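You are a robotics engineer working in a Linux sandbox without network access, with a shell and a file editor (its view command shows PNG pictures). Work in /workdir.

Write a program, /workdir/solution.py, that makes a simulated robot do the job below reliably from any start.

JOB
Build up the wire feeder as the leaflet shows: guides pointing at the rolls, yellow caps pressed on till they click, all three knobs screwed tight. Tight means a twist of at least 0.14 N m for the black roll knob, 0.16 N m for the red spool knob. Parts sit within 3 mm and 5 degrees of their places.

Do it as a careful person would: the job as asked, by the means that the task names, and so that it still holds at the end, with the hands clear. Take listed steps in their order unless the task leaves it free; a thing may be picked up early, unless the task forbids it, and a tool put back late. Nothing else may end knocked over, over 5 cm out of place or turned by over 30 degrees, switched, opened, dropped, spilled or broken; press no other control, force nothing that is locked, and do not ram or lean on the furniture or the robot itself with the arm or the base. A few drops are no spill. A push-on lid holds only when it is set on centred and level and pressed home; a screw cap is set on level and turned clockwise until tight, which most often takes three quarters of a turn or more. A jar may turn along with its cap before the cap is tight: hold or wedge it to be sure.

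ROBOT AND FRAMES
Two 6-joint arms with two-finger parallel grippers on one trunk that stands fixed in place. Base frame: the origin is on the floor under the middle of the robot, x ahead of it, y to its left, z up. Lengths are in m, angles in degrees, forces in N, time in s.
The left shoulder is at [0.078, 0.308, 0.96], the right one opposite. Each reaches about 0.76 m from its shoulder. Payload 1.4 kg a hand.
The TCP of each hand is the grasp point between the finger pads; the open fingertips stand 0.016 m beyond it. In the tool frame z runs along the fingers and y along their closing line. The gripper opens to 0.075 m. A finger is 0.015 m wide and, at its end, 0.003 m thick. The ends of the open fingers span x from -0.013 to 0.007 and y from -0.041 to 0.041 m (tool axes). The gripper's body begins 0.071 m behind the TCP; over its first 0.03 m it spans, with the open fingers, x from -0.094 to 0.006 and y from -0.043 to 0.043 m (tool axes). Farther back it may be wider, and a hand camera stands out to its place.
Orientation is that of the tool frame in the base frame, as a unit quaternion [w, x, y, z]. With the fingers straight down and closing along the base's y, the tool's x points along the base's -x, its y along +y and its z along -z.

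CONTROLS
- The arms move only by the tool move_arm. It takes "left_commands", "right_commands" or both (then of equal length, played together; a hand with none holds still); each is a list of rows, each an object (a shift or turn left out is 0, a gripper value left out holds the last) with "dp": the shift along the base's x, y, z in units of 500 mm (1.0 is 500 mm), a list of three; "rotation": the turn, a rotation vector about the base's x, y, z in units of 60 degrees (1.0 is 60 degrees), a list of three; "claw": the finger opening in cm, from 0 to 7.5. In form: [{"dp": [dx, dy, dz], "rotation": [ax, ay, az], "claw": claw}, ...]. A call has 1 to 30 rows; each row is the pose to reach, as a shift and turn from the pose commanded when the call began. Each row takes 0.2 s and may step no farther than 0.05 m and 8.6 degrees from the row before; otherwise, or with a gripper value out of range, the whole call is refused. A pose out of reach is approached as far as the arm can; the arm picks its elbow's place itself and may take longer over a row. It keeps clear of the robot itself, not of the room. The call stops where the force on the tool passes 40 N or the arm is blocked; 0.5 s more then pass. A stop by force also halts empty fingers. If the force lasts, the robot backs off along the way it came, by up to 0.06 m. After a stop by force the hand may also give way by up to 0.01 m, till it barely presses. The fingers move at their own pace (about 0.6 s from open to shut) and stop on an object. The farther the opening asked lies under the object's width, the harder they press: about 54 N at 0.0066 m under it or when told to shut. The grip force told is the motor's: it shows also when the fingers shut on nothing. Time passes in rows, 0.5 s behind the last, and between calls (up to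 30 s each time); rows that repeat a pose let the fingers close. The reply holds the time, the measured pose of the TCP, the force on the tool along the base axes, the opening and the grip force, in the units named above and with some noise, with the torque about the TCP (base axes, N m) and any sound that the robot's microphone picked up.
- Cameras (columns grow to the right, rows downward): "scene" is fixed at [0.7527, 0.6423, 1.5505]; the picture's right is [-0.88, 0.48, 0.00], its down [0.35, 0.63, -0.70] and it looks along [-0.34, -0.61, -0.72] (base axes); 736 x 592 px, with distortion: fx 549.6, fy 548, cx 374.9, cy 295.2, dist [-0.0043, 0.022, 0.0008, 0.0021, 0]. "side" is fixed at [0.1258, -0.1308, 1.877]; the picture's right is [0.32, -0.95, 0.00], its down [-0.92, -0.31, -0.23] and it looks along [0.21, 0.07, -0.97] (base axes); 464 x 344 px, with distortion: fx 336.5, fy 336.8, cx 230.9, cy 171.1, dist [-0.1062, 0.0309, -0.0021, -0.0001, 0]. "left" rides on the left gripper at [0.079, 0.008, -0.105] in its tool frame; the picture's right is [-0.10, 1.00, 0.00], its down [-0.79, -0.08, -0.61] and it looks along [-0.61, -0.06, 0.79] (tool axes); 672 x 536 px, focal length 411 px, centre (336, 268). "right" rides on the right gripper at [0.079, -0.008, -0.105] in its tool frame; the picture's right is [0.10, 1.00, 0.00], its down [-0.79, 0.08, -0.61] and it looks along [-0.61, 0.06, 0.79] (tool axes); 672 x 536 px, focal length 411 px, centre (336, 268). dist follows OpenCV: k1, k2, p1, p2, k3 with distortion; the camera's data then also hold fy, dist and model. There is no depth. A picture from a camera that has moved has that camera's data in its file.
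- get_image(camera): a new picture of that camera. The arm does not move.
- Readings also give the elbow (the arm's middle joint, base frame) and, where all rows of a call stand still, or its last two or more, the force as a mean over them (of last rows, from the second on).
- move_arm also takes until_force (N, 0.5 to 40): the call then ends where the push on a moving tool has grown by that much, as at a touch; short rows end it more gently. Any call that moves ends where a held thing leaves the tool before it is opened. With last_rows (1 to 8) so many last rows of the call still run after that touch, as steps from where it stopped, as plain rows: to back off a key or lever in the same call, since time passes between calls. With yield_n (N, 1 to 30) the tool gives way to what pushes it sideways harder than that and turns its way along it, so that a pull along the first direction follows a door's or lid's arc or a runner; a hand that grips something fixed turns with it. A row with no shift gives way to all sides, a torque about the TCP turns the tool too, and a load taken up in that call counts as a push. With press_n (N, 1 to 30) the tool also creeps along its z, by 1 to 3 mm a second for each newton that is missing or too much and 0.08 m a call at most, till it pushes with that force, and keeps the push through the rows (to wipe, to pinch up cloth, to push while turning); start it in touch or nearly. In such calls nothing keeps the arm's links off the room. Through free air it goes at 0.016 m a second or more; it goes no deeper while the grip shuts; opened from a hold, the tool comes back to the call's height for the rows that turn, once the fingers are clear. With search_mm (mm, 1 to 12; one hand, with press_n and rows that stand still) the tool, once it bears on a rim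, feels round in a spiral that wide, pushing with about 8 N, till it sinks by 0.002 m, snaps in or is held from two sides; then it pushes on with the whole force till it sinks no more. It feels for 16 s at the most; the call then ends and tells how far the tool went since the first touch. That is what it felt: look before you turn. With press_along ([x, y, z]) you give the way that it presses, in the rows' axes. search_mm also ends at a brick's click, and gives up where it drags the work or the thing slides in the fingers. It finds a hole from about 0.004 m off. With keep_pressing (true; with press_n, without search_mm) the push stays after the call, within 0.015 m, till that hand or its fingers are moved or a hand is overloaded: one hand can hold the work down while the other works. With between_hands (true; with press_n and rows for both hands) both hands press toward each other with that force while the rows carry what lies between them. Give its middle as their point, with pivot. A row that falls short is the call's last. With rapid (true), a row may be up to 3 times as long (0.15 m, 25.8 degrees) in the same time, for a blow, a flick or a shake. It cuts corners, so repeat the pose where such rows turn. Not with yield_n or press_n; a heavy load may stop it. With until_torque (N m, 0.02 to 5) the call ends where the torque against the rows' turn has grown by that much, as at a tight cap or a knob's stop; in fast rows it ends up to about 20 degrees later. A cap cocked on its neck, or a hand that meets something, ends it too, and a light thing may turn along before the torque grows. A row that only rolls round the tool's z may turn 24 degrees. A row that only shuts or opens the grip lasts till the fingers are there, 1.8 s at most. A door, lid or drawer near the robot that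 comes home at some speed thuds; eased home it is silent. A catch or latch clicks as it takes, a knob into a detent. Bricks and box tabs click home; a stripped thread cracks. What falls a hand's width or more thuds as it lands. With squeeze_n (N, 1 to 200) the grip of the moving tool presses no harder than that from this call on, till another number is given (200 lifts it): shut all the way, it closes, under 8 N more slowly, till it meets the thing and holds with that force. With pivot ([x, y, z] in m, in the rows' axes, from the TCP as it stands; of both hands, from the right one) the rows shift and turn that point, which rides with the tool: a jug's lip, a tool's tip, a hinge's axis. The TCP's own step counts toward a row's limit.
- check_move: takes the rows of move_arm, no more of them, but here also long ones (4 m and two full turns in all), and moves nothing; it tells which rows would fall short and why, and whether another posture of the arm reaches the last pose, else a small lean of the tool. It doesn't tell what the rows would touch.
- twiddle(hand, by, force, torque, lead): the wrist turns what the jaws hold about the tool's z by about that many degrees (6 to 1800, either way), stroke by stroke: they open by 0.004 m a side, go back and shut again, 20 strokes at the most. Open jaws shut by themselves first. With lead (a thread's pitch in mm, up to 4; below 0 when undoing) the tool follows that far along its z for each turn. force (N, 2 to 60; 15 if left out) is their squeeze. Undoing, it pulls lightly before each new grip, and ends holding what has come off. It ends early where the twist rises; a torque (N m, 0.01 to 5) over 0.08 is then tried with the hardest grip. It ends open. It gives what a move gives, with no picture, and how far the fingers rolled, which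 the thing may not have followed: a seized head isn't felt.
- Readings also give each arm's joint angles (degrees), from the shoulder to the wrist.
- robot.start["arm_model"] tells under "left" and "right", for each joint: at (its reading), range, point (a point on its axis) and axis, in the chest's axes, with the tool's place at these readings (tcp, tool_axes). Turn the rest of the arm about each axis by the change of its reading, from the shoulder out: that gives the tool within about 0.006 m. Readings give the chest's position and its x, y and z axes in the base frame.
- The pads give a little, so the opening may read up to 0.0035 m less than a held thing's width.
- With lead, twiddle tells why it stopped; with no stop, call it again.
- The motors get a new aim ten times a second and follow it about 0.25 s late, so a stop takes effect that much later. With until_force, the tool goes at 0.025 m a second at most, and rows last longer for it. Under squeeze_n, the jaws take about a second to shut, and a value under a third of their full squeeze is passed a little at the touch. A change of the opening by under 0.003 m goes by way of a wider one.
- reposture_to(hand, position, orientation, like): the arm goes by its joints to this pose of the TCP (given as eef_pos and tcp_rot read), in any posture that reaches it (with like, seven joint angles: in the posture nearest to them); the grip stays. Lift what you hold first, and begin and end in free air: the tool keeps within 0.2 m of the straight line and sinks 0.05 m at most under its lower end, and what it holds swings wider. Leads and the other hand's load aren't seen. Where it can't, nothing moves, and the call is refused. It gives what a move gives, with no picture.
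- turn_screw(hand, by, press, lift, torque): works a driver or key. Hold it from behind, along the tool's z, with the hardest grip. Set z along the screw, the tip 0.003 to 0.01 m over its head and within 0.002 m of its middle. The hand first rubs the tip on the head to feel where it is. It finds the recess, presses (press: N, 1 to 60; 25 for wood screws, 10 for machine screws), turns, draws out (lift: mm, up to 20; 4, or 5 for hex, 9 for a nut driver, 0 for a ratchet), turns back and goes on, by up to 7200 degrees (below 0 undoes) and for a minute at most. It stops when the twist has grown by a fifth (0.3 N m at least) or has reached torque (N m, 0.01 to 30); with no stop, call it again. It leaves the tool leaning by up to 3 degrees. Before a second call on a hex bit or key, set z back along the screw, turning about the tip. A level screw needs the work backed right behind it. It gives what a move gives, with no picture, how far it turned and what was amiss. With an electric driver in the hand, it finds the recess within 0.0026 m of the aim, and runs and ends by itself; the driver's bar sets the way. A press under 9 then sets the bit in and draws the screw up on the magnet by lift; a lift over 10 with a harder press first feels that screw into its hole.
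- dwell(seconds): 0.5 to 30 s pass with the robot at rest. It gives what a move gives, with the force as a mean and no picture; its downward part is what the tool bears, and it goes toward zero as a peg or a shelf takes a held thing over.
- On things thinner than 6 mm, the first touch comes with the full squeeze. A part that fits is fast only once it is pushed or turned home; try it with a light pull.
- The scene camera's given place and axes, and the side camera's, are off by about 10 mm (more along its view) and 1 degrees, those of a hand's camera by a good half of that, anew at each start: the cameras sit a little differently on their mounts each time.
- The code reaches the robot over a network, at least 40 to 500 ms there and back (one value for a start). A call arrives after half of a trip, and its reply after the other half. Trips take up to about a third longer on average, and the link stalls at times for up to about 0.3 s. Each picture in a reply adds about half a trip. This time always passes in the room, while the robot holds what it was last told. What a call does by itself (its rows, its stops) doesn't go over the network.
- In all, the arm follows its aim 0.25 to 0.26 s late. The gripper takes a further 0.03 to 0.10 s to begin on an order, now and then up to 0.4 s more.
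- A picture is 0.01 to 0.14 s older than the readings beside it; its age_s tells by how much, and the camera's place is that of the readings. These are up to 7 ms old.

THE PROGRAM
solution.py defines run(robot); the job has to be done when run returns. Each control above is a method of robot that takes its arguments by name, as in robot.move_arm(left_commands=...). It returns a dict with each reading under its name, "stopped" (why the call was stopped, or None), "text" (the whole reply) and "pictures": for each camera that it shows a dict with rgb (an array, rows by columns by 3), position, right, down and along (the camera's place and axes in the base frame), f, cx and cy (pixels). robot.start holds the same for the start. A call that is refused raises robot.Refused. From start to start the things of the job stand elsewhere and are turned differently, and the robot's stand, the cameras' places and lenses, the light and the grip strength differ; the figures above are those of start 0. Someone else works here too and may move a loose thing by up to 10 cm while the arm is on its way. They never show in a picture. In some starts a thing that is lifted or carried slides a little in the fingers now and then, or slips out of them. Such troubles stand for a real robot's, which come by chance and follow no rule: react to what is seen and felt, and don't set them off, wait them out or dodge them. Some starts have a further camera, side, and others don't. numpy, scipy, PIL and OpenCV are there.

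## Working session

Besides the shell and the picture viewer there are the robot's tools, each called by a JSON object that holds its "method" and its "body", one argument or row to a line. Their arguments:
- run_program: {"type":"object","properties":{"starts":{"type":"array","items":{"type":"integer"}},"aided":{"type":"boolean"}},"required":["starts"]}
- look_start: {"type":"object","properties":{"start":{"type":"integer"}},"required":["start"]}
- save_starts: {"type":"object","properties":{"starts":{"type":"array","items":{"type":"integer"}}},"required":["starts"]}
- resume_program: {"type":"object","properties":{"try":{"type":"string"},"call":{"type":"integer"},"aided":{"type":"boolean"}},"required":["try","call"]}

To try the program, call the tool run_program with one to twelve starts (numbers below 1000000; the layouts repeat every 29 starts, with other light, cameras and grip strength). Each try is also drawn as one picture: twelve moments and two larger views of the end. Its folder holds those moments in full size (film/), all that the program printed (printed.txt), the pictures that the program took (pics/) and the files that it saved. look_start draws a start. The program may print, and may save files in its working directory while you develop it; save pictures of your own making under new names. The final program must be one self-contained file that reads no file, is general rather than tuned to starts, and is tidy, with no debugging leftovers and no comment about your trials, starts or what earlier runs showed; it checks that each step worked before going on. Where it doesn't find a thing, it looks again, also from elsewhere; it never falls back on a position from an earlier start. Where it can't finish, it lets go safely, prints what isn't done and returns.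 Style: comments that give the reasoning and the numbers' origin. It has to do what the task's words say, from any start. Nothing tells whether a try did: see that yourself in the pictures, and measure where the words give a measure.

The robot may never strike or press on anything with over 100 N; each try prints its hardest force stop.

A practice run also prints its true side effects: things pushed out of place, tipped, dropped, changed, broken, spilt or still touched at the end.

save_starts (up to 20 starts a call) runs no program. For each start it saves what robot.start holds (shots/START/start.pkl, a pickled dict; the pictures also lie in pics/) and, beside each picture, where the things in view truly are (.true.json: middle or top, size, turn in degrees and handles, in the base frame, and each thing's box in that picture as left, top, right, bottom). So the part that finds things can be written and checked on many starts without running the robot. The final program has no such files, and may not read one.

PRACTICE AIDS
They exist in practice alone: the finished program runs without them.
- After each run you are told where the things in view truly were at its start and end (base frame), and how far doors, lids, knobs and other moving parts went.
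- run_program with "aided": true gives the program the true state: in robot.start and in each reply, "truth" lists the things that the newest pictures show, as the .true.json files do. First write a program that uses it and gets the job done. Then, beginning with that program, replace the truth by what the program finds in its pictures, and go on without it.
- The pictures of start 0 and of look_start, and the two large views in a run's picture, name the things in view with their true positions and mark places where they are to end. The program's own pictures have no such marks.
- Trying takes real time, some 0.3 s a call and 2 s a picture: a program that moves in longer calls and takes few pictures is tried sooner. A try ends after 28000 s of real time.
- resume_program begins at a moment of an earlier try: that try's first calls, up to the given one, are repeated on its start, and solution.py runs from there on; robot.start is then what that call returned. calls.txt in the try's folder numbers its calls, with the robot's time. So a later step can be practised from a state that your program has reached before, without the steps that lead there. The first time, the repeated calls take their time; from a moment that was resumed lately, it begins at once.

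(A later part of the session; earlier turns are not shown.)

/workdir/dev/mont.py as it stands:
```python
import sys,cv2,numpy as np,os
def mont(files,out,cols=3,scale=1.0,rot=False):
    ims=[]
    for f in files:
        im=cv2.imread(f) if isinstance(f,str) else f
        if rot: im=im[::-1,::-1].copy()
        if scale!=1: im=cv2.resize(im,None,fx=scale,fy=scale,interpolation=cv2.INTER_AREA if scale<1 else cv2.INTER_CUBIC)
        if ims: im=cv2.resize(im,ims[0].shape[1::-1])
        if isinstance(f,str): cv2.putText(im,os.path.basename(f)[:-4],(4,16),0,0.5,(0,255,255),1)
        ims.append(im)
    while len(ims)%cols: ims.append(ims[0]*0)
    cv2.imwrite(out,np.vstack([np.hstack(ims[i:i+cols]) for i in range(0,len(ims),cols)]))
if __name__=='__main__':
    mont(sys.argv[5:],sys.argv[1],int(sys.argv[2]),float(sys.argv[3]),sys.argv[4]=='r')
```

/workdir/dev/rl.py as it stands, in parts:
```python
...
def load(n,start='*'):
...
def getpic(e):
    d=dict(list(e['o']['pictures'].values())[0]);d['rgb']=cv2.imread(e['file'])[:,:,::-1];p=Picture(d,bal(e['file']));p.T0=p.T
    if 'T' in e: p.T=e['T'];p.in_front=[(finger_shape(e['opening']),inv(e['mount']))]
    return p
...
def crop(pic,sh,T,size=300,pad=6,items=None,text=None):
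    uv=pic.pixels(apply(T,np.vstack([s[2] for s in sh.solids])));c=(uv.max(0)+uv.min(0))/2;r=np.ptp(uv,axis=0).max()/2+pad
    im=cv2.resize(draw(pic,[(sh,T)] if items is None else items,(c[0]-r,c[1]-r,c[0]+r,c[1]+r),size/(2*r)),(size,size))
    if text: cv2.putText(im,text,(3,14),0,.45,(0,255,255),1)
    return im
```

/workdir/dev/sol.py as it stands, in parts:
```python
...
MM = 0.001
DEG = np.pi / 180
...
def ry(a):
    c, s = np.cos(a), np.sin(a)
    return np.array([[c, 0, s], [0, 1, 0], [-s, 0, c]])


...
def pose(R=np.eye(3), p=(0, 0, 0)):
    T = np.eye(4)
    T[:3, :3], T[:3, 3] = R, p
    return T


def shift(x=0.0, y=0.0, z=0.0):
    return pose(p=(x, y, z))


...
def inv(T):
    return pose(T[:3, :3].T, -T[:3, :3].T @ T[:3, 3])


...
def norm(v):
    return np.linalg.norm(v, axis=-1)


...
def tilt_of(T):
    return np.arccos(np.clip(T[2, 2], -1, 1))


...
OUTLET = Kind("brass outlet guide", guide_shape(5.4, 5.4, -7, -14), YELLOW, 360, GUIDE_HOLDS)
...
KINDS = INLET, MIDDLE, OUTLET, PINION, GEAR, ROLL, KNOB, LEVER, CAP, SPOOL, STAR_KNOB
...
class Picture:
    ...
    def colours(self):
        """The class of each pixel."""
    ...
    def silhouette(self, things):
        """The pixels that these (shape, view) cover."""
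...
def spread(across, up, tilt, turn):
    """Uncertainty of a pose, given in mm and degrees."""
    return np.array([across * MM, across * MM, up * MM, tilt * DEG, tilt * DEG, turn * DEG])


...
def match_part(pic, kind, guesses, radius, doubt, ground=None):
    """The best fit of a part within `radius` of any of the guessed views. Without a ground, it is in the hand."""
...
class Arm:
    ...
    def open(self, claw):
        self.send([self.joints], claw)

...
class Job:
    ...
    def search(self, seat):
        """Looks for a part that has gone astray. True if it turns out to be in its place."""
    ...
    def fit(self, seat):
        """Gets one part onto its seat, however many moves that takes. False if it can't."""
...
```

```bash
cd /workdir/runs; awk '/move brass outlet/{f=1} f{print} /done brass outlet/{exit}' 026_start97/out.txt | grep -v -E " align | on plate \[\]| settle " | sed -E 's/ F \[.*true/ true/' | cut -c1-170 | head -70
```

```text
391s c196 p38 move brass outlet guide left 0.49 H 10 14.00 [472.8 139.0 753.3] [509.5 248.7 779.0]
397s c200 p39 close 0 0.73 [0.1 -1.7 0.2 0.2 -0.7 1.7]
404s c203 p39 shut 13.00 14.00 [0.5 -0.7 0.0 0.1 0.2 -0.0]
410s c206 p39 !! move_arm stopped in row 11 (left hand): the held thing left the tool; the commanded pose is now the measured one None 
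brass outlet guide: the part has left the fingers
423s c214 p40 move brass outlet guide left 9.65 A -90 14.00 [430.0 128.8 742.0] [169.6 603.7 742.5]
434s c218 p41 tracked 0.82
434s c218 p41 close 0 0.82 [1.9 -2.9 1.5 -0.3 -0.0 0.4]
447s c224 p41 shut 13.10 14.00 [0.9 -1.0 -3.3 0.4 0.3 -0.0]
471s c235 p42 tracked 0.78
471s c235 p42 close 0 0.78 [1.1 7.3 -2.5 0.1 0.3 2.8]
471s c235 p42 move brass outlet guide left 3.91 A -40 14.00 [180.9 593.5 744.2] [123.6 577.8 737.5]
486s c240 p43 tracked 0.38
486s c240 p43 close 0 0.55 [0.4 -9.6 1.7 -34.9 -7.1 -5.6]
486s c240 p43 move brass outlet guide left 9.44 A -80 14.00 [180.5 595.1 743.9] [150.7 606.5 741.7]
496s c244 p44 tracked 0.72
496s c244 p44 close 0 0.72 [0.8 0.3 -0.4 0.3 1.7 -0.6]
508s c250 p44 shut 13.00 14.00 [1.5 0.0 -3.7 -0.0 0.1 0.4]
528s c260 p45 tracked 0.73
528s c260 p45 close 0 0.73 [2.0 5.0 1.9 -0.2 0.9 -0.9]
528s c260 p45 move brass outlet guide left 1.71 H 0 14.00 [158.5 592.1 750.7] [509.5 248.7 779.0]
542s c266 p46 tracked 0.44
551s c270 p47 tracked 0.77
551s c270 p47 close 1 0.77 [0.1 1.0 -0.4 -0.3 1.1 1.0]
571s c278 p47 shut 12.80 14.00 [0.2 -1.5 -0.8 0.5 0.3 -0.4]
586s c285 p48 held 0.64 [-0.5 2.3 -2.8 -0.6 -0.3 -3.0]
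586s c285 p48 over [-2.6 -2.8 -4.8 0.1 -0.6 -3.3] true z9 y-48 t45
589s c287 p49 held 0.67 [0.0 -0.1 -0.0 -2.1 0.1 -1.6]
589s c287 p49 over [0.8 -0.2 -0.9 -1.5 -1.8 -1.8] true z13 y-45 t45
591s c289 p50 held 0.69 [0.1 0.1 0.6 -0.4 0.0 -0.0]
591s c289 p50 over [-0.6 -0.5 -1.4 -0.3 -0.5 -0.4] true z11 y-44 t43
594s c290 p50 peck [-2.5 -3.4 -1.7 0.6 0.4 -0.4] true z1 y-44 t42 [-0.0 0.0]
597s c291 p50 peck [-1.2 3.4 3.0 0.1 -1.7 -0.5] true z7 y-43 t45 [-2.1 2.4]
597s c292 p51 held 0.63 [-0.3 -0.4 -0.6 -0.2 0.2 -0.5]
597s c292 p51 rim 2.94 [-2.2 -3.0 2.9]
600s c293 p51 peck [-0.8 -2.2 -5.8 0.8 0.7 0.1] true z0 y-42 t43 [0.0 0.0]
603s c294 p51 slide [-2.8 -4.7 3.3 0.5 0.6 0.0] true z0 y-43 t43
606s c295 p51 slide [-3.6 -5.8 3.2 0.4 0.9 -1.2] true z0 y-44 t43
609s c296 p51 slide [-3.1 -5.2 3.4 0.4 0.9 -0.4] true z0 y-43 t43
612s c298 p52 held 0.62 [-0.3 -0.2 0.0 -0.3 0.4 -1.1]
612s c298 p52 slide [-3.4 -6.4 3.1 -0.0 1.4 -2.7] true z0 y-44 t43
615s c299 p52 slide [-2.1 -4.7 2.8 0.3 1.0 -0.6] true z0 y-42 t43
621s c303 p53 on seat brass outlet guide 0.52 225 [-0.3 0.3 -2.6 0.3 0.1 0.5]
627s c307 p54 on seat brass outlet guide 0.28 251 [-1.5 0.9 1.0 0.1 13.1 7.5]
636s c311 p55 on seat brass outlet guide 0.36 252 [-0.2 -1.1 -1.7 -13.0 -0.1 7.7]
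643s c315 p56 on seat brass outlet guide 0.28 251 [-0.2 -0.1 -3.0 -1.0 -0.3 0.5]
741s c366 p68 move brass outlet guide left 4.12 A -20 14.00 [630.3 198.7 752.7] [338.5 213.5 736.9]
764s c373 p69 tracked 0.07
771s c377 p70 tracked 0.08
780s c381 p71 tracked 0.07
brass outlet guide: the part is not found within reach
975s c484 p95 on plate [(np.float64(0.57), array([504., 245., 797.]), 90)]
975s c484 p95 move brass outlet guide left 4.45 A -35 14.00 [504.2 244.9 797.3] [200.4 544.6 736.9]
990s c489 p96 tracked 0.32
999s c494 p97 tracked 0.49
1006s c498 p98 tracked 0.50
brass outlet guide: the part is not found within reach
1013s c502 p99 on seat brass outlet guide 0.28 250 [-0.5 0.5 1.7 -0.3 -0.6 0.6]
1022s c506 p100 on seat brass outlet guide 0.30 253 [1.1 0.1 3.7 1.9 -12.1 -18.0]
1030s c510 p101 on seat brass outlet guide 0.31 250 [0.5 -0.6 -3.8 -0.2 0.9 -2.3]
brass outlet guide: the part is not found within reach
1251s c625 p128 on seat brass outlet guide 0.31 249 [-1.9 0.6 0.5 -0.4 11.6 6.9]
1259s c629 p129 on seat brass outlet guide 0.38 233 [0.1 0.2 2.4 13.5 1.1 -11.2]
1270s c633 p130 on seat brass outlet guide 0.24 245 [-0.1 1.3 0.1 12.7 0.5 -7.9]
1368s c685 p142 move brass outlet guide left 1.05 N  0.00 [634.6 198.3 750.8] [565.6 171.6 757.1]
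1389s c692 p143 tracked 0.12
brass outlet guide: the part is not found within reach
brass outlet guide: the part is not found within reach
brass outlet guide: the part is not found within reach
brass outlet guide: the part is not found within reach
```

```bash
cd /workdir/runs; for s in 1 3 5 8; do echo == $s; grep -E "DROP|on plate| move | done " 026_start$s/out.txt | sed -E 's/np.float64//g; s/array//g; s/^([0-9]+s) c[0-9]+/\1/' | cut -c1-120; done
```

```text
== 1
225s p28 move white inlet guide left 1.24 H 10 14.00 [319.4 216.2 754.8] [438.3 -27.6 780.1]
DROP white inlet guide ([0.482, 0.0, 0.798], 0)
432s p49 on plate [((0.57), ([482.,   1., 795.]), 1), ((0.57), ([482.,   1., 795.]), 1)]
432s p49 move white inlet guide right 1.03 H 20 14.00 [481.9 1.2 795.3] [438.3 -27.6 780.1]
499s p53 done white inlet guide ([0.438, -0.029, 0.798], -90.0, 0)
499s p53 move brass pinion right 1.57 H 25 20.00 [567.8 -523.8 750.0] [404.9 -105.6 780.1]
DROP brass pinion ([0.42, 0.032, 0.792], 0)
676s p74 on plate [((0.63), ([420.,  31., 791.]), 0)]
676s p74 move brass pinion right 0.93 H 15 20.00 [419.8 31.4 790.6] [404.9 -105.6 780.1]
716s p77 done brass pinion ([0.405, -0.105, 0.792], 0.0, 0)
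716s p77 move grey drive gear right 0.35 H 5 22.00 [300.7 3.6 748.8] [422.7 -69.6 780.1]
DROP grey drive gear ([0.405, 0.016, 0.792], 0)
902s p98 on plate [((0.65), ([405.,  15., 790.]), 0), ((0.65), ([405.,  15., 790.]), 0)]
902s p98 move grey drive gear right 0.37 H 5 22.00 [503.0 -333.1 750.3] [422.7 -69.6 780.1]
945s p101 done grey drive gear ([0.423, -0.069, 0.792], -159.0, 0)
945s p101 move steel feed roll right 1.09 H 5 30.00 [381.5 -356.6 743.5] [422.7 -69.6 788.1]
DROP steel feed roll ([0.483, -0.194, 0.788], 0)
1124s p122 on plate []
1134s p123 on plate []
1144s p124 on plate [((0.58), ([377.,  94., 794.]), 92), ((0.56), ([377.,  47., 793.]), 92), ((0.57), ([377.,  -3., 791.
1144s p124 move steel feed roll left 1.58 H 15 30.00 [378.2 179.2 743.7] [422.7 -69.6 788.1]
1201s p129 done steel feed roll ([0.422, -0.068, 0.796], -68.0, 0)
== 3
234s p28 move green middle guide left 3.45 A 10 14.00 [416.6 226.6 753.1] [334.6 118.8 738.1]
286s p30 move green middle guide right 0.61 H 15 14.00 [333.6 121.1 752.9] [438.1 -154.9 780.2]
DROP green middle guide ([0.398, -0.09, 0.789], 90)
474s p51 on plate []
495s p52 on plate [((0.78), ([397., -92., 785.]), 90)]
495s p52 move green middle guide right 12.27 A -85 14.00 [396.9 -92.0 785.2] [441.2 -460.0 743.3]
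553s p54 move green middle guide right 1.78 H 20 14.00 [438.3 -466.3 747.9] [438.1 -154.9 780.2]
570s p55 move green middle guide right 8.04 A -50 14.00 [437.8 -465.3 746.7] [440.6 -348.3 739.8]
622s p57 move green middle guide right 0.67 H 5 14.00 [442.1 -351.0 753.8] [438.1 -154.9 780.2]
657s p60 done green middle guide ([0.438, -0.155, 0.798], -90.0, 0)
657s p60 move grey drive gear left 1.50 H 25 22.00 [483.6 337.5 748.7] [422.6 -118.9 780.2]
674s p61 move grey drive gear left 1.51 H 25 22.00 [490.7 284.4 748.3] [422.6 -118.9 780.2]
DROP grey drive gear ([0.476, -0.042, 0.792], 0)
849s p82 on plate [((0.67), ([476., -43., 790.]), 0)]
849s p82 move grey drive gear right 1.10 H 20 22.00 [475.8 -43.0 790.4] [422.6 -118.9 780.2]
896s p86 done grey drive gear ([0.423, -0.119, 0.792], -94.0, 0)
896s p86 move red pressure arm right 1.75 H 0 20.00 [510.1 -392.3 750.0] [471.6 -119.0 780.2]
DROP red pressure arm ([0.403, -0.247, 0.794], 0)
1082s p107 on plate []
1103s p108 on plate []
1110s p109 on plate []
1116s p110 on plate []
1134s p111 on plate [((0.62), ([ 414., -248.,  792.]), 0)]
1134s p111 move red pressure arm right 0.85 H 10 58.00 [413.7 -248.1 792.5] [471.6 -119.0 780.2]
1172s p114 done red pressure arm ([0.46, -0.119, 0.794], -90.0, 0)
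1172s p114 move yellow pivot cap right 1.02 H 10 16.00 [391.7 -512.7 750.1] [471.7 -99.0 805.7]
DROP yellow pivot cap ([0.414, -0.181, 0.792], 135)
1350s p135 on plate []
1371s p136 on plate []
1377s p137 on plate []
1384s p138 on plate []
1402s p139 on plate []
1408s p140 on plate []
1414s p141 on plate []
1421s p142 on plate [((0.56), ([ 414., -178.,  785.]), 89)]
1421s p142 move yellow pivot cap left 2.49 H 30 16.00 [390.6 348.7 747.5] [471.7 -99.0 805.7]
1468s p145 done yellow pivot cap ([0.472, -0.099, 0.816], -98.0, 0)
== 5
245s p28 move grey drive gear right 0.50 H 10 22.00 [360.4 -190.2 748.8] [472.5 -71.1 780.5]
DROP grey drive gear ([0.443, 0.011, 0.792], 0)
443s p49 on plate [((0.62), ([443.,   8., 791.]), 0)]
443s p49 move grey drive gear right 0.68 H 15 22.00 [442.7 8.2 790.5] [472.5 -71.1 780.5]
501s p55 done grey drive gear ([0.473, -0.069, 0.792], 155.0, 0)
501s p55 move steel feed roll right 1.30 H 10 30.00 [415.1 -362.8 743.2] [472.5 -71.1 788.5]
DROP steel feed roll ([0.439, -0.027, 0.788], 0)
700s p76 on plate [((0.55), ([515.,  75., 796.]), 90)]
700s p76 move steel feed roll left 2.17 H 25 30.00 [429.3 162.2 746.4] [472.5 -71.1 788.5]
763s p80 done steel feed roll ([0.473, -0.068, 0.796], 52.0, 0)
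763s p80 move brass outlet guide right 0.94 H 5 14.00 [551.5 -289.1 753.2] [488.0 -185.1 780.5]
DROP brass outlet guide ([0.52, -0.198, 0.798], 0)
973s p101 on plate []
980s p102 on plate []
987s p103 on plate []
993s p104 on plate []
1000s p105 on plate [((0.67), ([ 519., -203.,  796.]), 0)]
1000s p105 move brass outlet guide right 0.27 H 10 14.00 [519.2 -202.8 795.8] [488.0 -185.1 780.5]
1038s p108 done brass outlet guide ([0.489, -0.181, 0.798], -90.0, 0)
1038s p108 move white inlet guide left 2.51 H 30 14.00 [341.0 207.1 754.5] [488.1 -29.1 780.5]
DROP white inlet guide ([0.48, 0.03, 0.798], 0)
1251s p129 on plate []
1273s p130 on plate [((0.62), ([479.,  30., 797.]), 1), ((0.61), ([479.,  30., 797.]), 1), ((0.62), ([479.,  30., 797.])
1273s p130 move white inlet guide right 1.48 H 20 14.00 [479.1 30.0 796.7] [488.1 -29.1 780.5]
1338s p135 done white inlet guide ([0.489, -0.029, 0.798], -90.0, 0)
== 8
256s p28 move grey drive gear left 0.69 H 15 22.00 [367.5 -88.5 748.9] [473.4 31.3 779.5]
DROP grey drive gear ([0.557, 0.109, 0.792], 0)
473s p49 on plate [((0.61), ([557., 109., 790.]), 0), ((0.61), ([557., 109., 790.]), 0)]
473s p49 move grey drive gear left 1.00 H 20 22.00 [556.9 109.5 789.6] [473.4 31.3 779.5]
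526s p54 done grey drive gear ([0.473, 0.031, 0.792], -24.0, 0)
526s p54 move steel feed roll left 1.29 H 15 30.00 [487.1 485.4 743.9] [473.4 31.3 787.5]
DROP steel feed roll ([0.47, 0.151, 0.788], 0)
724s p75 on plate [((0.65), ([470., 151., 786.]), 0), ((0.65), ([470., 151., 786.]), 0)]
724s p75 move steel feed roll left 1.26 H 15 30.00 [470.2 150.8 785.7] [473.4 31.3 787.5]
780s p78 done steel feed roll ([0.473, 0.031, 0.796], -34.0, 0)
780s p78 move red pressure arm left 2.35 H 20 20.00 [366.8 128.5 749.9] [522.4 31.4 779.5]
DROP red pressure arm ([0.47, 0.154, 0.794], 0)
977s p99 on plate [((0.89), ([481., 155., 792.]), 0), ((0.55), ([481., 155., 792.]), 179)]
977s p99 move red pressure arm left 1.43 H 20 58.00 [481.5 155.2 792.0] [522.4 31.4 779.5]
1039s p103 done red pressure arm ([0.51, 0.031, 0.794], -90.0, 0)
1039s p103 move black roll knob left 0.91 H 20 26.00 [563.4 478.8 748.5] [473.4 31.3 799.5]
DROP black roll knob ([0.483, 0.188, 0.795], 90)
1238s p124 on plate [((0.56), ([482., 188., 791.]), 0), ((0.75), ([482., 185., 794.]), 90), ((0.74), ([483., 187., 794.]
1238s p124 move black roll knob right 1.33 H 25 26.00 [437.0 -313.8 749.3] [473.4 31.3 799.5]
1575s p130 done black roll knob ([0.473, 0.031, 0.813], -40.0, 0)
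```

```bash
cd /workdir/dev; cat > t.py <<'E'
from rl import *
from mont import mont
L,P=load(26,'97');ims=[]
for k in (39,40,41,42,43,44,45,46,47,48,50,53,54,55,97,98):
    e=P[k];p=getpic(e);S=[x for x in e['notes'] if x['tag']=='seen' and 'outlet' in x['part']]
    t=[t for t in e['o'].get('truth',[]) if 'outlet' in t['name']]
    if e['load']:V=inv(e['mount'])@[x for x in e['notes'] if x['tag']=='where'][0]['H']
    elif S:V=inv(p.T)@S[-1]['P']
    else:V=inv(p.T)@shift(*t[0]['centre'])@shift(z=-.016)
    print(k,[(round(x['score'],2),round(tilt_of(x['P'])/DEG),x['P'][2,:3].round(1)) for x in S],t and (t[0]['centre'],t[0]['tilt'],t[0]['yaw']))
    ims.append(crop(p,OUTLET.shape,V,300,25,items=None if S or e['load'] else [],text=str(k)))
mont(ims,'/workdir/v/p.png',4,1)
E
python t.py;  awk '/move brass outlet/{f=1} f{print} /done brass outlet/{exit}' ../runs/026_start97/out.txt | grep -v -E " align | on plate \[\]| settle " | sed -E 's/ F \[.*true/ true/' | cut -c1-170 | tail -n +71
```

```text
39 [(np.float64(0.73), 0, array([0., 0., 1.]))] ([0.476, 0.144, 0.756], 0, -124.0)
40 [(np.float64(0.53), 90, array([ 0., -1., -0.]))] ([0.428, 0.134, 0.747], 90, -45.0)
41 [(np.float64(0.81), 90, array([ 0., -1., -0.])), (np.float64(0.82), 91, array([ 0., -1., -0.]))] ([0.428, 0.134, 0.747], 90, -45.0)
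42 [(np.float64(0.66), 90, array([-0., -1.,  0.])), (np.float64(0.78), 55, array([-0. , -0.8,  0.6]))] ([0.18, 0.591, 0.747], 90, 54.0)
43 [(np.float64(0.55), 90, array([ 0.1, -1. ,  0. ]))] ([0.18, 0.591, 0.747], 90, 54.0)
44 [(np.float64(0.65), 90, array([ 0.1, -1. ,  0. ])), (np.float64(0.58), 1, array([ 0., -0.,  1.])), (np.float64(0.72), 89, array([ 0.1, -1. ,  0. ]))] ([0.18, 0.591, 0.747], 90, 54.0)
45 [(np.float64(0.71), 90, array([-0., -1.,  0.])), (np.float64(0.73), 45, array([ 0. , -0.7,  0.7]))] ([0.157, 0.59, 0.747], 90, 36.0)
46 [] ([0.157, 0.59, 0.747], 90, 36.0)
47 [(np.float64(0.76), 90, array([-0., -1., -0.])), (np.float64(0.77), 45, array([-0. , -0.7,  0.7]))] ([0.157, 0.59, 0.747], 90, 36.0)
48 [] ([0.505, 0.251, 0.807], 45, -48.0)
50 [] ([0.508, 0.253, 0.81], 43, -44.0)
53 [] ([0.504, 0.248, 0.796], 74, -45.0)
54 [] ([0.504, 0.248, 0.796], 74, -45.0)
55 [] ([0.504, 0.248, 0.796], 74, -45.0)
97 [] ([0.504, 0.248, 0.796], 74, -45.0)
98 [] ([0.504, 0.248, 0.796], 74, -45.0)
2226s c1128 p245 on plate [(np.float64(0.55), array([506., 244., 792.]), 89)]
2226s c1128 p245 move brass outlet guide left 6.41 A 57 14.00 [505.9 243.6 791.6] [444.7 136.8 736.9]
2239s c1133 p246 tracked 0.81
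2239s c1133 p246 close 0 0.81 [-0.1 -3.2 1.5 -0.1 1.4 -1.9]
2245s c1136 p246 shut 13.00 14.00 [-0.1 -0.8 -0.7 -0.3 -0.5 -0.3]
2268s c1147 p247 close 0 0.71 [1.2 12.1 0.6 0.5 -0.3 -1.2]
2268s c1147 p247 move brass outlet guide left 1.60 H 0 14.00 [452.8 128.0 753.4] [509.5 248.7 779.0]
2278s c1151 p248 close 0 0.77 [0.3 -1.1 1.0 -0.2 0.6 0.0]
2284s c1153 p248 shut 13.10 14.00 [-1.1 1.0 0.6 -0.2 0.1 -0.2]
2298s c1160 p249 held 0.75 [0.2 -0.2 -0.1 0.0 0.6 0.8]
2298s c1160 p249 over [-2.5 -0.2 -2.3 -0.0 0.3 0.6] true z13 y-45 t1
2301s c1161 p249 peck [0.3 0.0 -6.0 0.0 0.1 0.5] true z0 y-45 t1 [0.0 0.0]
2303s c1162 p249 slide [-0.3 -0.4 0.8 0.1 0.2 0.4] true z0 y-45 t1
2309s c1166 p250 on seat brass outlet guide 0.75 232 [0.4 0.0 0.0 -0.8 -0.2 0.0]
2309s c1166 p250 done brass outlet guide ([0.509, 0.253, 0.798], -45.0, 0)
```

View /workdir/v/p.png

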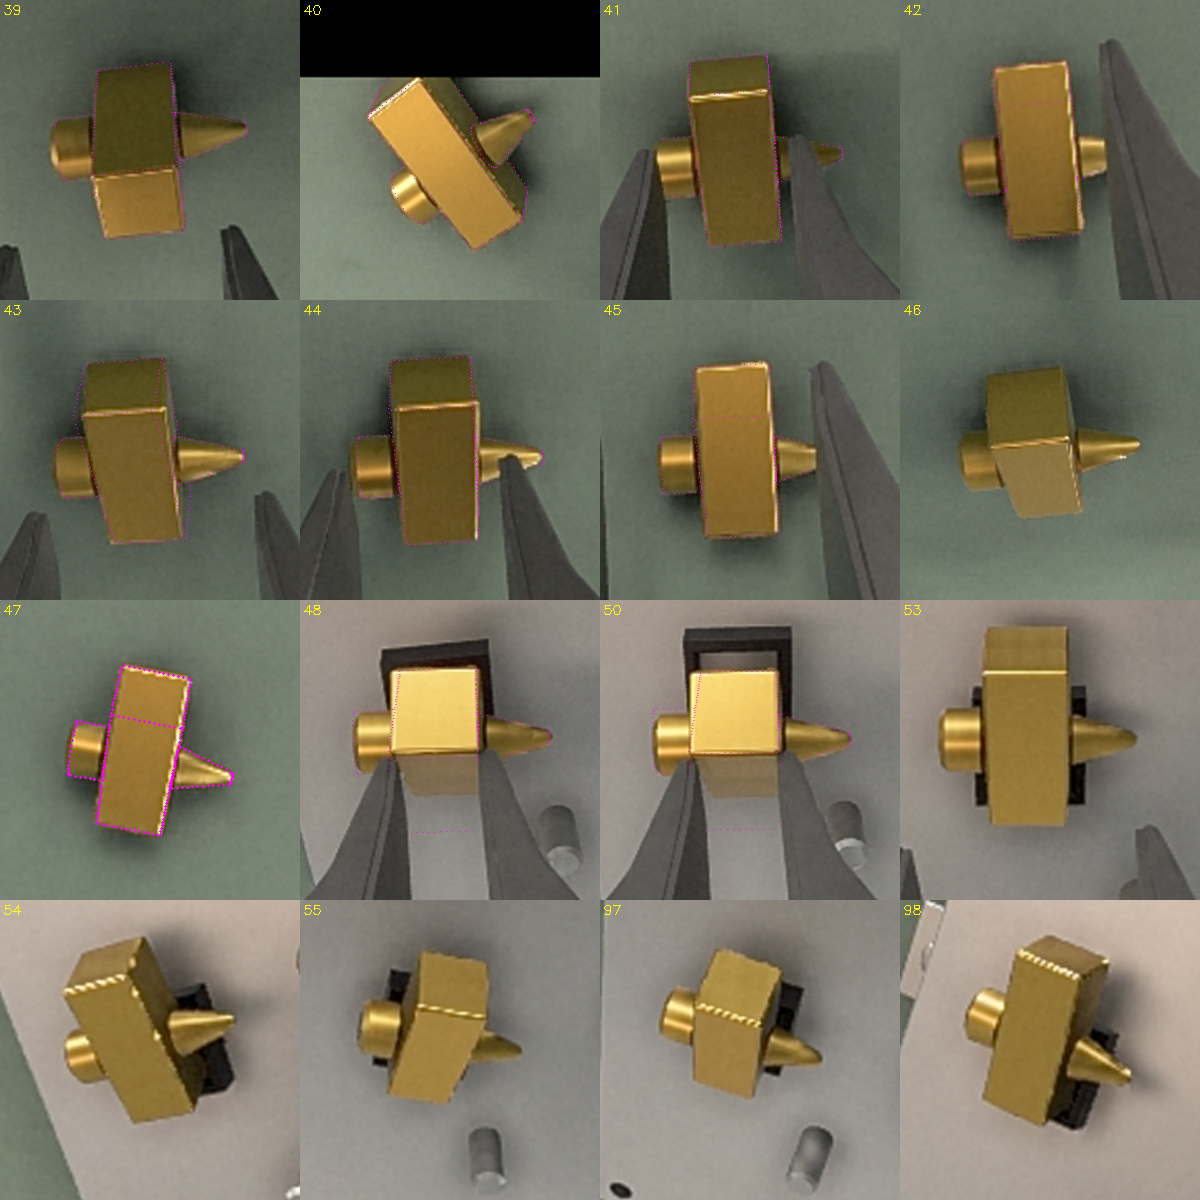

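```bash
cd /workdir/dev; cat ../src/p1_geometry.py | sed -n 1,153p | grep -v '^$' | head -130; cat > t2.py <<'E'
import glob,re,numpy as np,collections
np.set_printoptions(precision=2,suppress=True,linewidth=200)
v=lambda s:np.array(re.search(r'\[(.*?)\]',s).group(1).split(),float)
D=collections.defaultdict(list);H=collections.defaultdict(list)
for f in sorted(glob.glob('../runs/02[2356]_*/out.txt')):
    last=None
    for l in open(f):
        if ' move ' in l:m=' '.join(l.split()[4:7])
        if ' slide ' in l:last=l
        if ' held ' in l and '!!' not in l:H[m].append(float(l.split()[4]))
        if ' on seat ' in l and last:D[m].append(np.hypot(*v(last)[:2]));last=None
for k in sorted(H):a=np.sort(D[k]);h=np.sort(H[k]);print(k,len(a),a[-4:],'held',len(h),h[:6],np.median(h))
E
python t2.py
```

```text
import contextlib
import itertools
from collections import namedtuple
from functools import cached_property, lru_cache
import cv2
import numpy as np
from scipy.spatial import ConvexHull
from scipy.spatial.transform import Rotation
MM = 0.001
DEG = np.pi / 180
SIDES = ("left", "right")
# ---------------------------------------------------------------- rigid motions
def rx(a):
    c, s = np.cos(a), np.sin(a)
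    return np.array([[1, 0, 0], [0, c, -s], [0, s, c]])
def ry(a):
    c, s = np.cos(a), np.sin(a)
    return np.array([[c, 0, s], [0, 1, 0], [-s, 0, c]])
def rz(a):
    c, s = np.cos(a), np.sin(a)
    return np.array([[c, -s, 0], [s, c, 0], [0, 0, 1]])
def pose(R=np.eye(3), p=(0, 0, 0)):
    T = np.eye(4)
    T[:3, :3], T[:3, 3] = R, p
    return T
def shift(x=0.0, y=0.0, z=0.0):
    return pose(p=(x, y, z))
def spin(a):
    return pose(rz(a))
def inv(T):
    return pose(T[:3, :3].T, -T[:3, :3].T @ T[:3, 3])
def apply(T, points):
    return np.asarray(points) @ T[:3, :3].T + T[:3, 3]
def rotvec(R):
    return Rotation.from_matrix(R).as_rotvec()
def twist(x):
    """Pose from six numbers: a shift and a rotation vector."""
    return pose(cv2.Rodrigues(np.array(x[3:], float))[0], x[:3])
def untwist(T):
    return np.r_[T[:3, 3], rotvec(T[:3, :3])]
def adjoint(T):
    """Carries a small twist from frame T into T's parent frame."""
    R = T[:3, :3]
    return np.block([[R, np.cross(T[:3, 3], R.T).T], [np.zeros((3, 3)), R]])
def norm(v):
    return np.linalg.norm(v, axis=-1)
def unit(v):
    return v / np.maximum(norm(v), 1e-12)[..., None]
def wrap(a, period=2 * np.pi):
    return (a + period / 2) % period - period / 2
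def yaw_of(T):
    return np.arctan2(T[1, 0], T[0, 0])
def tilt_of(T):
    return np.arccos(np.clip(T[2, 2], -1, 1))
# ------------------------------------------------------------------- kinematics
# Lengths and axes are those of robot.start["arm_model"], whose third joint is
# locked. Joints here: swing, shoulder, elbow, wrist pitch, wrist yaw, roll.
# The limits are the model's ranges less 2 degrees. The elbow is also kept 6 degrees
# short of straight, and from bringing the hand too near the arm's own base.
BASE = {"left": np.array([0.06, 0.3, 0.96]), "right": np.array([0.06, -0.3, 0.96])}
LINKS = np.array([[0.02, 0, 0], [0, 0, 0.264], [0.245, 0, 0.06],
                  [0, 0, -0.074], [0, 0, 0], [-0.044, 0, -0.1663]])
AXES = (2, 1, 1, 1, 0, 2)
LOWER = np.array([-140, -88, -70, -178, -88, -118]) * DEG
UPPER = np.array([140, 118, 60, -2, 88, 118]) * DEG
FINGERS_DOWN = np.diag([-1.0, 1, -1])
def leaning(heading, pitch):
    """The tool's orientation with the fingers swung out from straight down by `pitch` degrees."""
    return rz(heading) @ ry(-pitch * DEG) @ FINGERS_DOWN
def chain(side, q):
    """Tool pose, and a point on and the direction of each joint's axis."""
    R, p, points, axes = np.eye(3), BASE[side], [], []
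    for angle, axis, link in zip(q, AXES, LINKS):
        points.append(p)
        axes.append(R[:, axis])
        R = R @ (rx, ry, rz)[axis](angle)
        p = p + R @ link
    return pose(R @ FINGERS_DOWN, p), np.array(points), np.array(axes)
def fk(side, q):
    return chain(side, q)[0]
def jacobian(side, q):
    T, points, axes = chain(side, q)
    return np.vstack([np.cross(axes, T[:3, 3] - points).T, axes.T])
def limited(q):
    """The posture within the limits. Shoulder and wrist make up for an elbow that is held back."""
    return np.clip(q + max(0, LOWER[2] - q[2]) * np.array([0, -0.5, 1, -0.5, 0, 0]), LOWER - DEG, UPPER + DEG)
def ik(side, T):
    """Elbow-up joints nearest to a tool pose, and how much reach is left to spare."""
    R = T[:3, :3] @ FINGERS_DOWN
    wrist = T[:3, 3] - R @ LINKS[5] - BASE[side]
    swing = np.arctan2(wrist[1], wrist[0])
    M = rz(-swing) @ R
    pitch = np.arctan2(M[0, 2], M[2, 2])
    x, _, z = rz(-swing) @ wrist - ry(pitch) @ LINKS[3] - LINKS[0]
    d, a, b = np.hypot(x, z), norm(LINKS[1]), norm(LINKS[2])
    spare, d = a + b - d, np.clip(d, 0.05, a + b - 1e-6)
    shoulder = np.arctan2(x, z) - np.arccos((a * a + d * d - b * b) / (2 * a * d))
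    elbow = (np.pi - np.arccos((a * a + b * b - d * d) / (2 * a * b))
             - np.arctan2(LINKS[2, 0], LINKS[2, 2]))
    return np.array([swing, shoulder, elbow, pitch - shoulder - elbow,
                     np.arcsin(-M[1, 2]), np.arctan2(M[1, 0], M[1, 1])]), spare
black roll knob 0 [] held 181 [0.53 0.54 0.54 0.55 0.56 0.57] 0.71
blue wire spool 40 [1.41 1.5  1.61 2.7 ] held 86 [0.6  0.6  0.6  0.63 0.82 0.82] 0.89
brass outlet guide 42 [1.96 2.21 2.33 5.15] held 65 [0.62 0.63 0.64 0.67 0.67 0.67] 0.76
brass pinion left 7 [0.41 0.72 1.26 1.27] held 16 [0.59 0.62 0.63 0.78 0.79 0.8 ] 0.81
brass pinion right 34 [1.04 1.1  1.49 1.53] held 64 [0.66 0.67 0.7  0.76 0.77 0.78] 0.83
green middle guide 41 [1.24 1.32 1.58 2.06] held 66 [0.64 0.65 0.66 0.67 0.68 0.7 ] 0.86
grey drive gear 84 [1.7  1.84 2.01 2.72] held 164 [0.63 0.64 0.66 0.67 0.68 0.69] 0.78
red pressure arm 82 [1.53 1.91 2.16 2.72] held 200 [0.7  0.75 0.76 0.77 0.77 0.78] 0.87
red spool knob 0 [] held 127 [0.65 0.67 0.68 0.68 0.69 0.69] 0.81
steel feed roll 83 [1.66 1.66 1.77 1.84] held 111 [0.65 0.65 0.68 0.69 0.7  0.7 ] 0.78
white inlet guide 42 [1.28 1.35 1.46 1.77] held 81 [0.65 0.67 0.68 0.69 0.7  0.7 ] 0.85
yellow pivot cap 0 [] held 110 [0.61 0.61 0.62 0.63 0.64 0.65] 0.73
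```

```bash
cd /workdir/dev; cat > t3.py <<'E'
from rl import *
import time,sys
K={k.name:k for k in KINDS}
def fill(p,kind,fit):
    inside=p.silhouette([(kind.shape,fit.view)])>p.silhouette(p.in_front[:1]);return (p.colours[inside]==kind.colour).mean()
for n,s in ((26,'97'),(25,'40'),(25,'1013')):
    L,P=load(n,s);last=None
    for k,e in enumerate(P):
        if e.get('load') and (e['load']!=last or (s=='97' and k<53)):
            p=getpic(e);kind=K[e['load']];g=inv(e['mount'])@e['held'];t=time.time()
            f=match_part(p,kind,[g],2*MM,spread(1.5,1.5,.7,2))
            sw=[shift(z=9*MM)@pose(ry(a*DEG))@shift(z=-9*MM) for a in range(-96,97,6)]
            w=match_part(p,kind,[inv(e['mount'])@S@e['held'] for S in sw],10*MM,spread(5,5,4,4))
            print(s,k,kind.name[:12],'%.2f %.2f | %.2f %.2f'%(f.score,fill(p,kind,f),w.score,fill(p,kind,w)),round(tilt_of(inv(g)@w.view)/DEG),round(norm((g-w.view)[:3,3])/MM),'%.1fs'%(time.time()-t),'<<<'*int(w.score>f.score+.12))
        last=e.get('load')
E
python t3.py
```

```text
97 32 white inlet  0.85 1.00 | 0.87 1.00 2 3 0.1s 
97 33 white inlet  0.86 1.00 | 0.86 1.00 1 1 0.1s 
97 36 green middle 0.72 0.85 | 0.72 0.84 2 1 0.1s 
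97 37 green middle 0.73 0.82 | 0.74 0.82 1 0 0.1s 
97 48 brass outlet 0.64 0.65 | 0.70 0.66 3 4 0.1s 
97 49 brass outlet 0.67 0.66 | 0.69 0.66 3 0 0.1s 
97 50 brass outlet 0.69 0.66 | 0.75 0.00 100 50 0.1s 
97 51 brass outlet 0.63 0.66 | 0.66 0.19 28 17 0.1s 
97 52 brass outlet 0.62 0.69 | 0.66 0.67 2 5 0.1s 
97 249 brass outlet 0.75 0.95 | 0.77 0.95 1 0 0.1s 
97 252 brass pinion 0.85 0.95 | 0.85 0.95 0 1 0.3s 
97 256 grey drive g 0.81 0.99 | 0.81 0.99 0 1 0.2s 
97 260 grey drive g 0.79 0.98 | 0.79 0.98 0 2 0.2s 
97 264 steel feed r 0.76 0.86 | 0.76 0.86 2 2 0.1s 
97 269 steel feed r 0.79 0.91 | 0.78 0.91 1 1 0.1s 
97 277 black roll k 0.55 0.97 | 0.61 0.97 0 1 0.1s 
97 285 black roll k 0.69 0.96 | 0.69 0.96 2 1 0.1s 
97 292 red pressure 0.86 0.87 | 0.88 0.87 1 1 0.2s 
97 295 red pressure 0.86 0.80 | 0.86 0.80 1 1 0.2s 
97 301 yellow pivot 0.82 0.94 | 0.83 0.93 1 2 0.1s 
97 304 yellow pivot 0.73 0.84 | 0.58 0.84 83 11 0.1s 
97 310 blue wire sp 0.91 0.84 | 0.91 0.84 0 1 0.2s 
97 317 red spool kn 0.82 0.94 | 0.83 0.95 1 1 0.1s 
40 30 white inlet  0.70 1.00 | 0.71 1.00 3 3 0.1s 
40 34 green middle 0.88 0.95 | 0.89 0.95 1 1 0.1s 
40 38 brass outlet 0.68 0.93 | 0.75 0.92 1 3 0.1s 
40 45 brass pinion 0.63 0.92 | 0.63 0.92 1 1 0.3s 
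40 49 grey drive g 0.70 0.99 | 0.70 0.99 1 1 0.2s 
40 53 grey drive g 0.73 0.99 | 0.75 0.99 1 0 0.2s 
40 58 steel feed r 0.65 0.81 | 0.62 0.81 1 1 0.1s 
40 61 steel feed r 0.72 0.96 | 0.73 0.96 1 1 0.1s 
40 66 black roll k 0.71 0.98 | 0.69 0.98 2 1 0.1s 
40 73 black roll k 0.64 1.00 | 0.66 1.00 5 1 0.1s 
40 80 red pressure 0.84 0.91 | 0.83 0.91 1 2 0.1s 
40 83 red pressure 0.87 0.90 | 0.87 0.90 0 0 0.1s 
40 87 yellow pivot 0.66 0.97 | 0.63 0.98 80 10 0.1s 
40 90 yellow pivot 0.71 0.96 | 0.62 0.98 50 6 0.1s 
40 95 blue wire sp 0.84 0.71 | 0.84 0.71 0 1 0.2s 
40 100 red spool kn 0.79 0.94 | 0.80 0.94 1 0 0.1s 
1013 30 white inlet  0.72 1.00 | 0.73 1.00 1 1 0.1s 
1013 34 green middle 0.85 0.86 | 0.85 0.86 1 1 0.1s 
1013 37 brass outlet 0.78 0.92 | 0.78 0.29 100 48 0.1s 
1013 40 brass pinion 0.82 0.94 | 0.82 0.94 1 0 0.3s 
1013 43 grey drive g 0.80 1.00 | 0.81 1.00 1 0 0.2s 
1013 46 grey drive g 0.80 1.00 | 0.79 1.00 1 2 0.2s 
1013 52 steel feed r 0.81 0.93 | 0.80 0.93 1 0 0.1s 
1013 57 steel feed r 0.82 0.97 | 0.82 0.97 1 1 0.1s 
1013 61 black roll k 0.73 1.00 | 0.73 1.00 2 0 0.1s 
1013 69 black roll k 0.69 1.00 | 0.69 1.00 0 1 0.1s 
1013 78 red pressure 0.83 0.82 | 0.84 0.82 0 0 0.1s 
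1013 85 red pressure 0.88 0.82 | 0.88 0.82 0 1 0.1s 
1013 90 yellow pivot 0.61 0.90 | 0.55 0.99 57 6 0.1s 
1013 95 yellow pivot 0.71 0.95 | 0.62 0.99 52 10 0.1s 
1013 106 blue wire sp 0.89 0.62 | 0.89 0.62 2 1 0.2s 
1013 113 red spool kn 0.83 0.78 | 0.84 0.78 0 1 0.1s 
```

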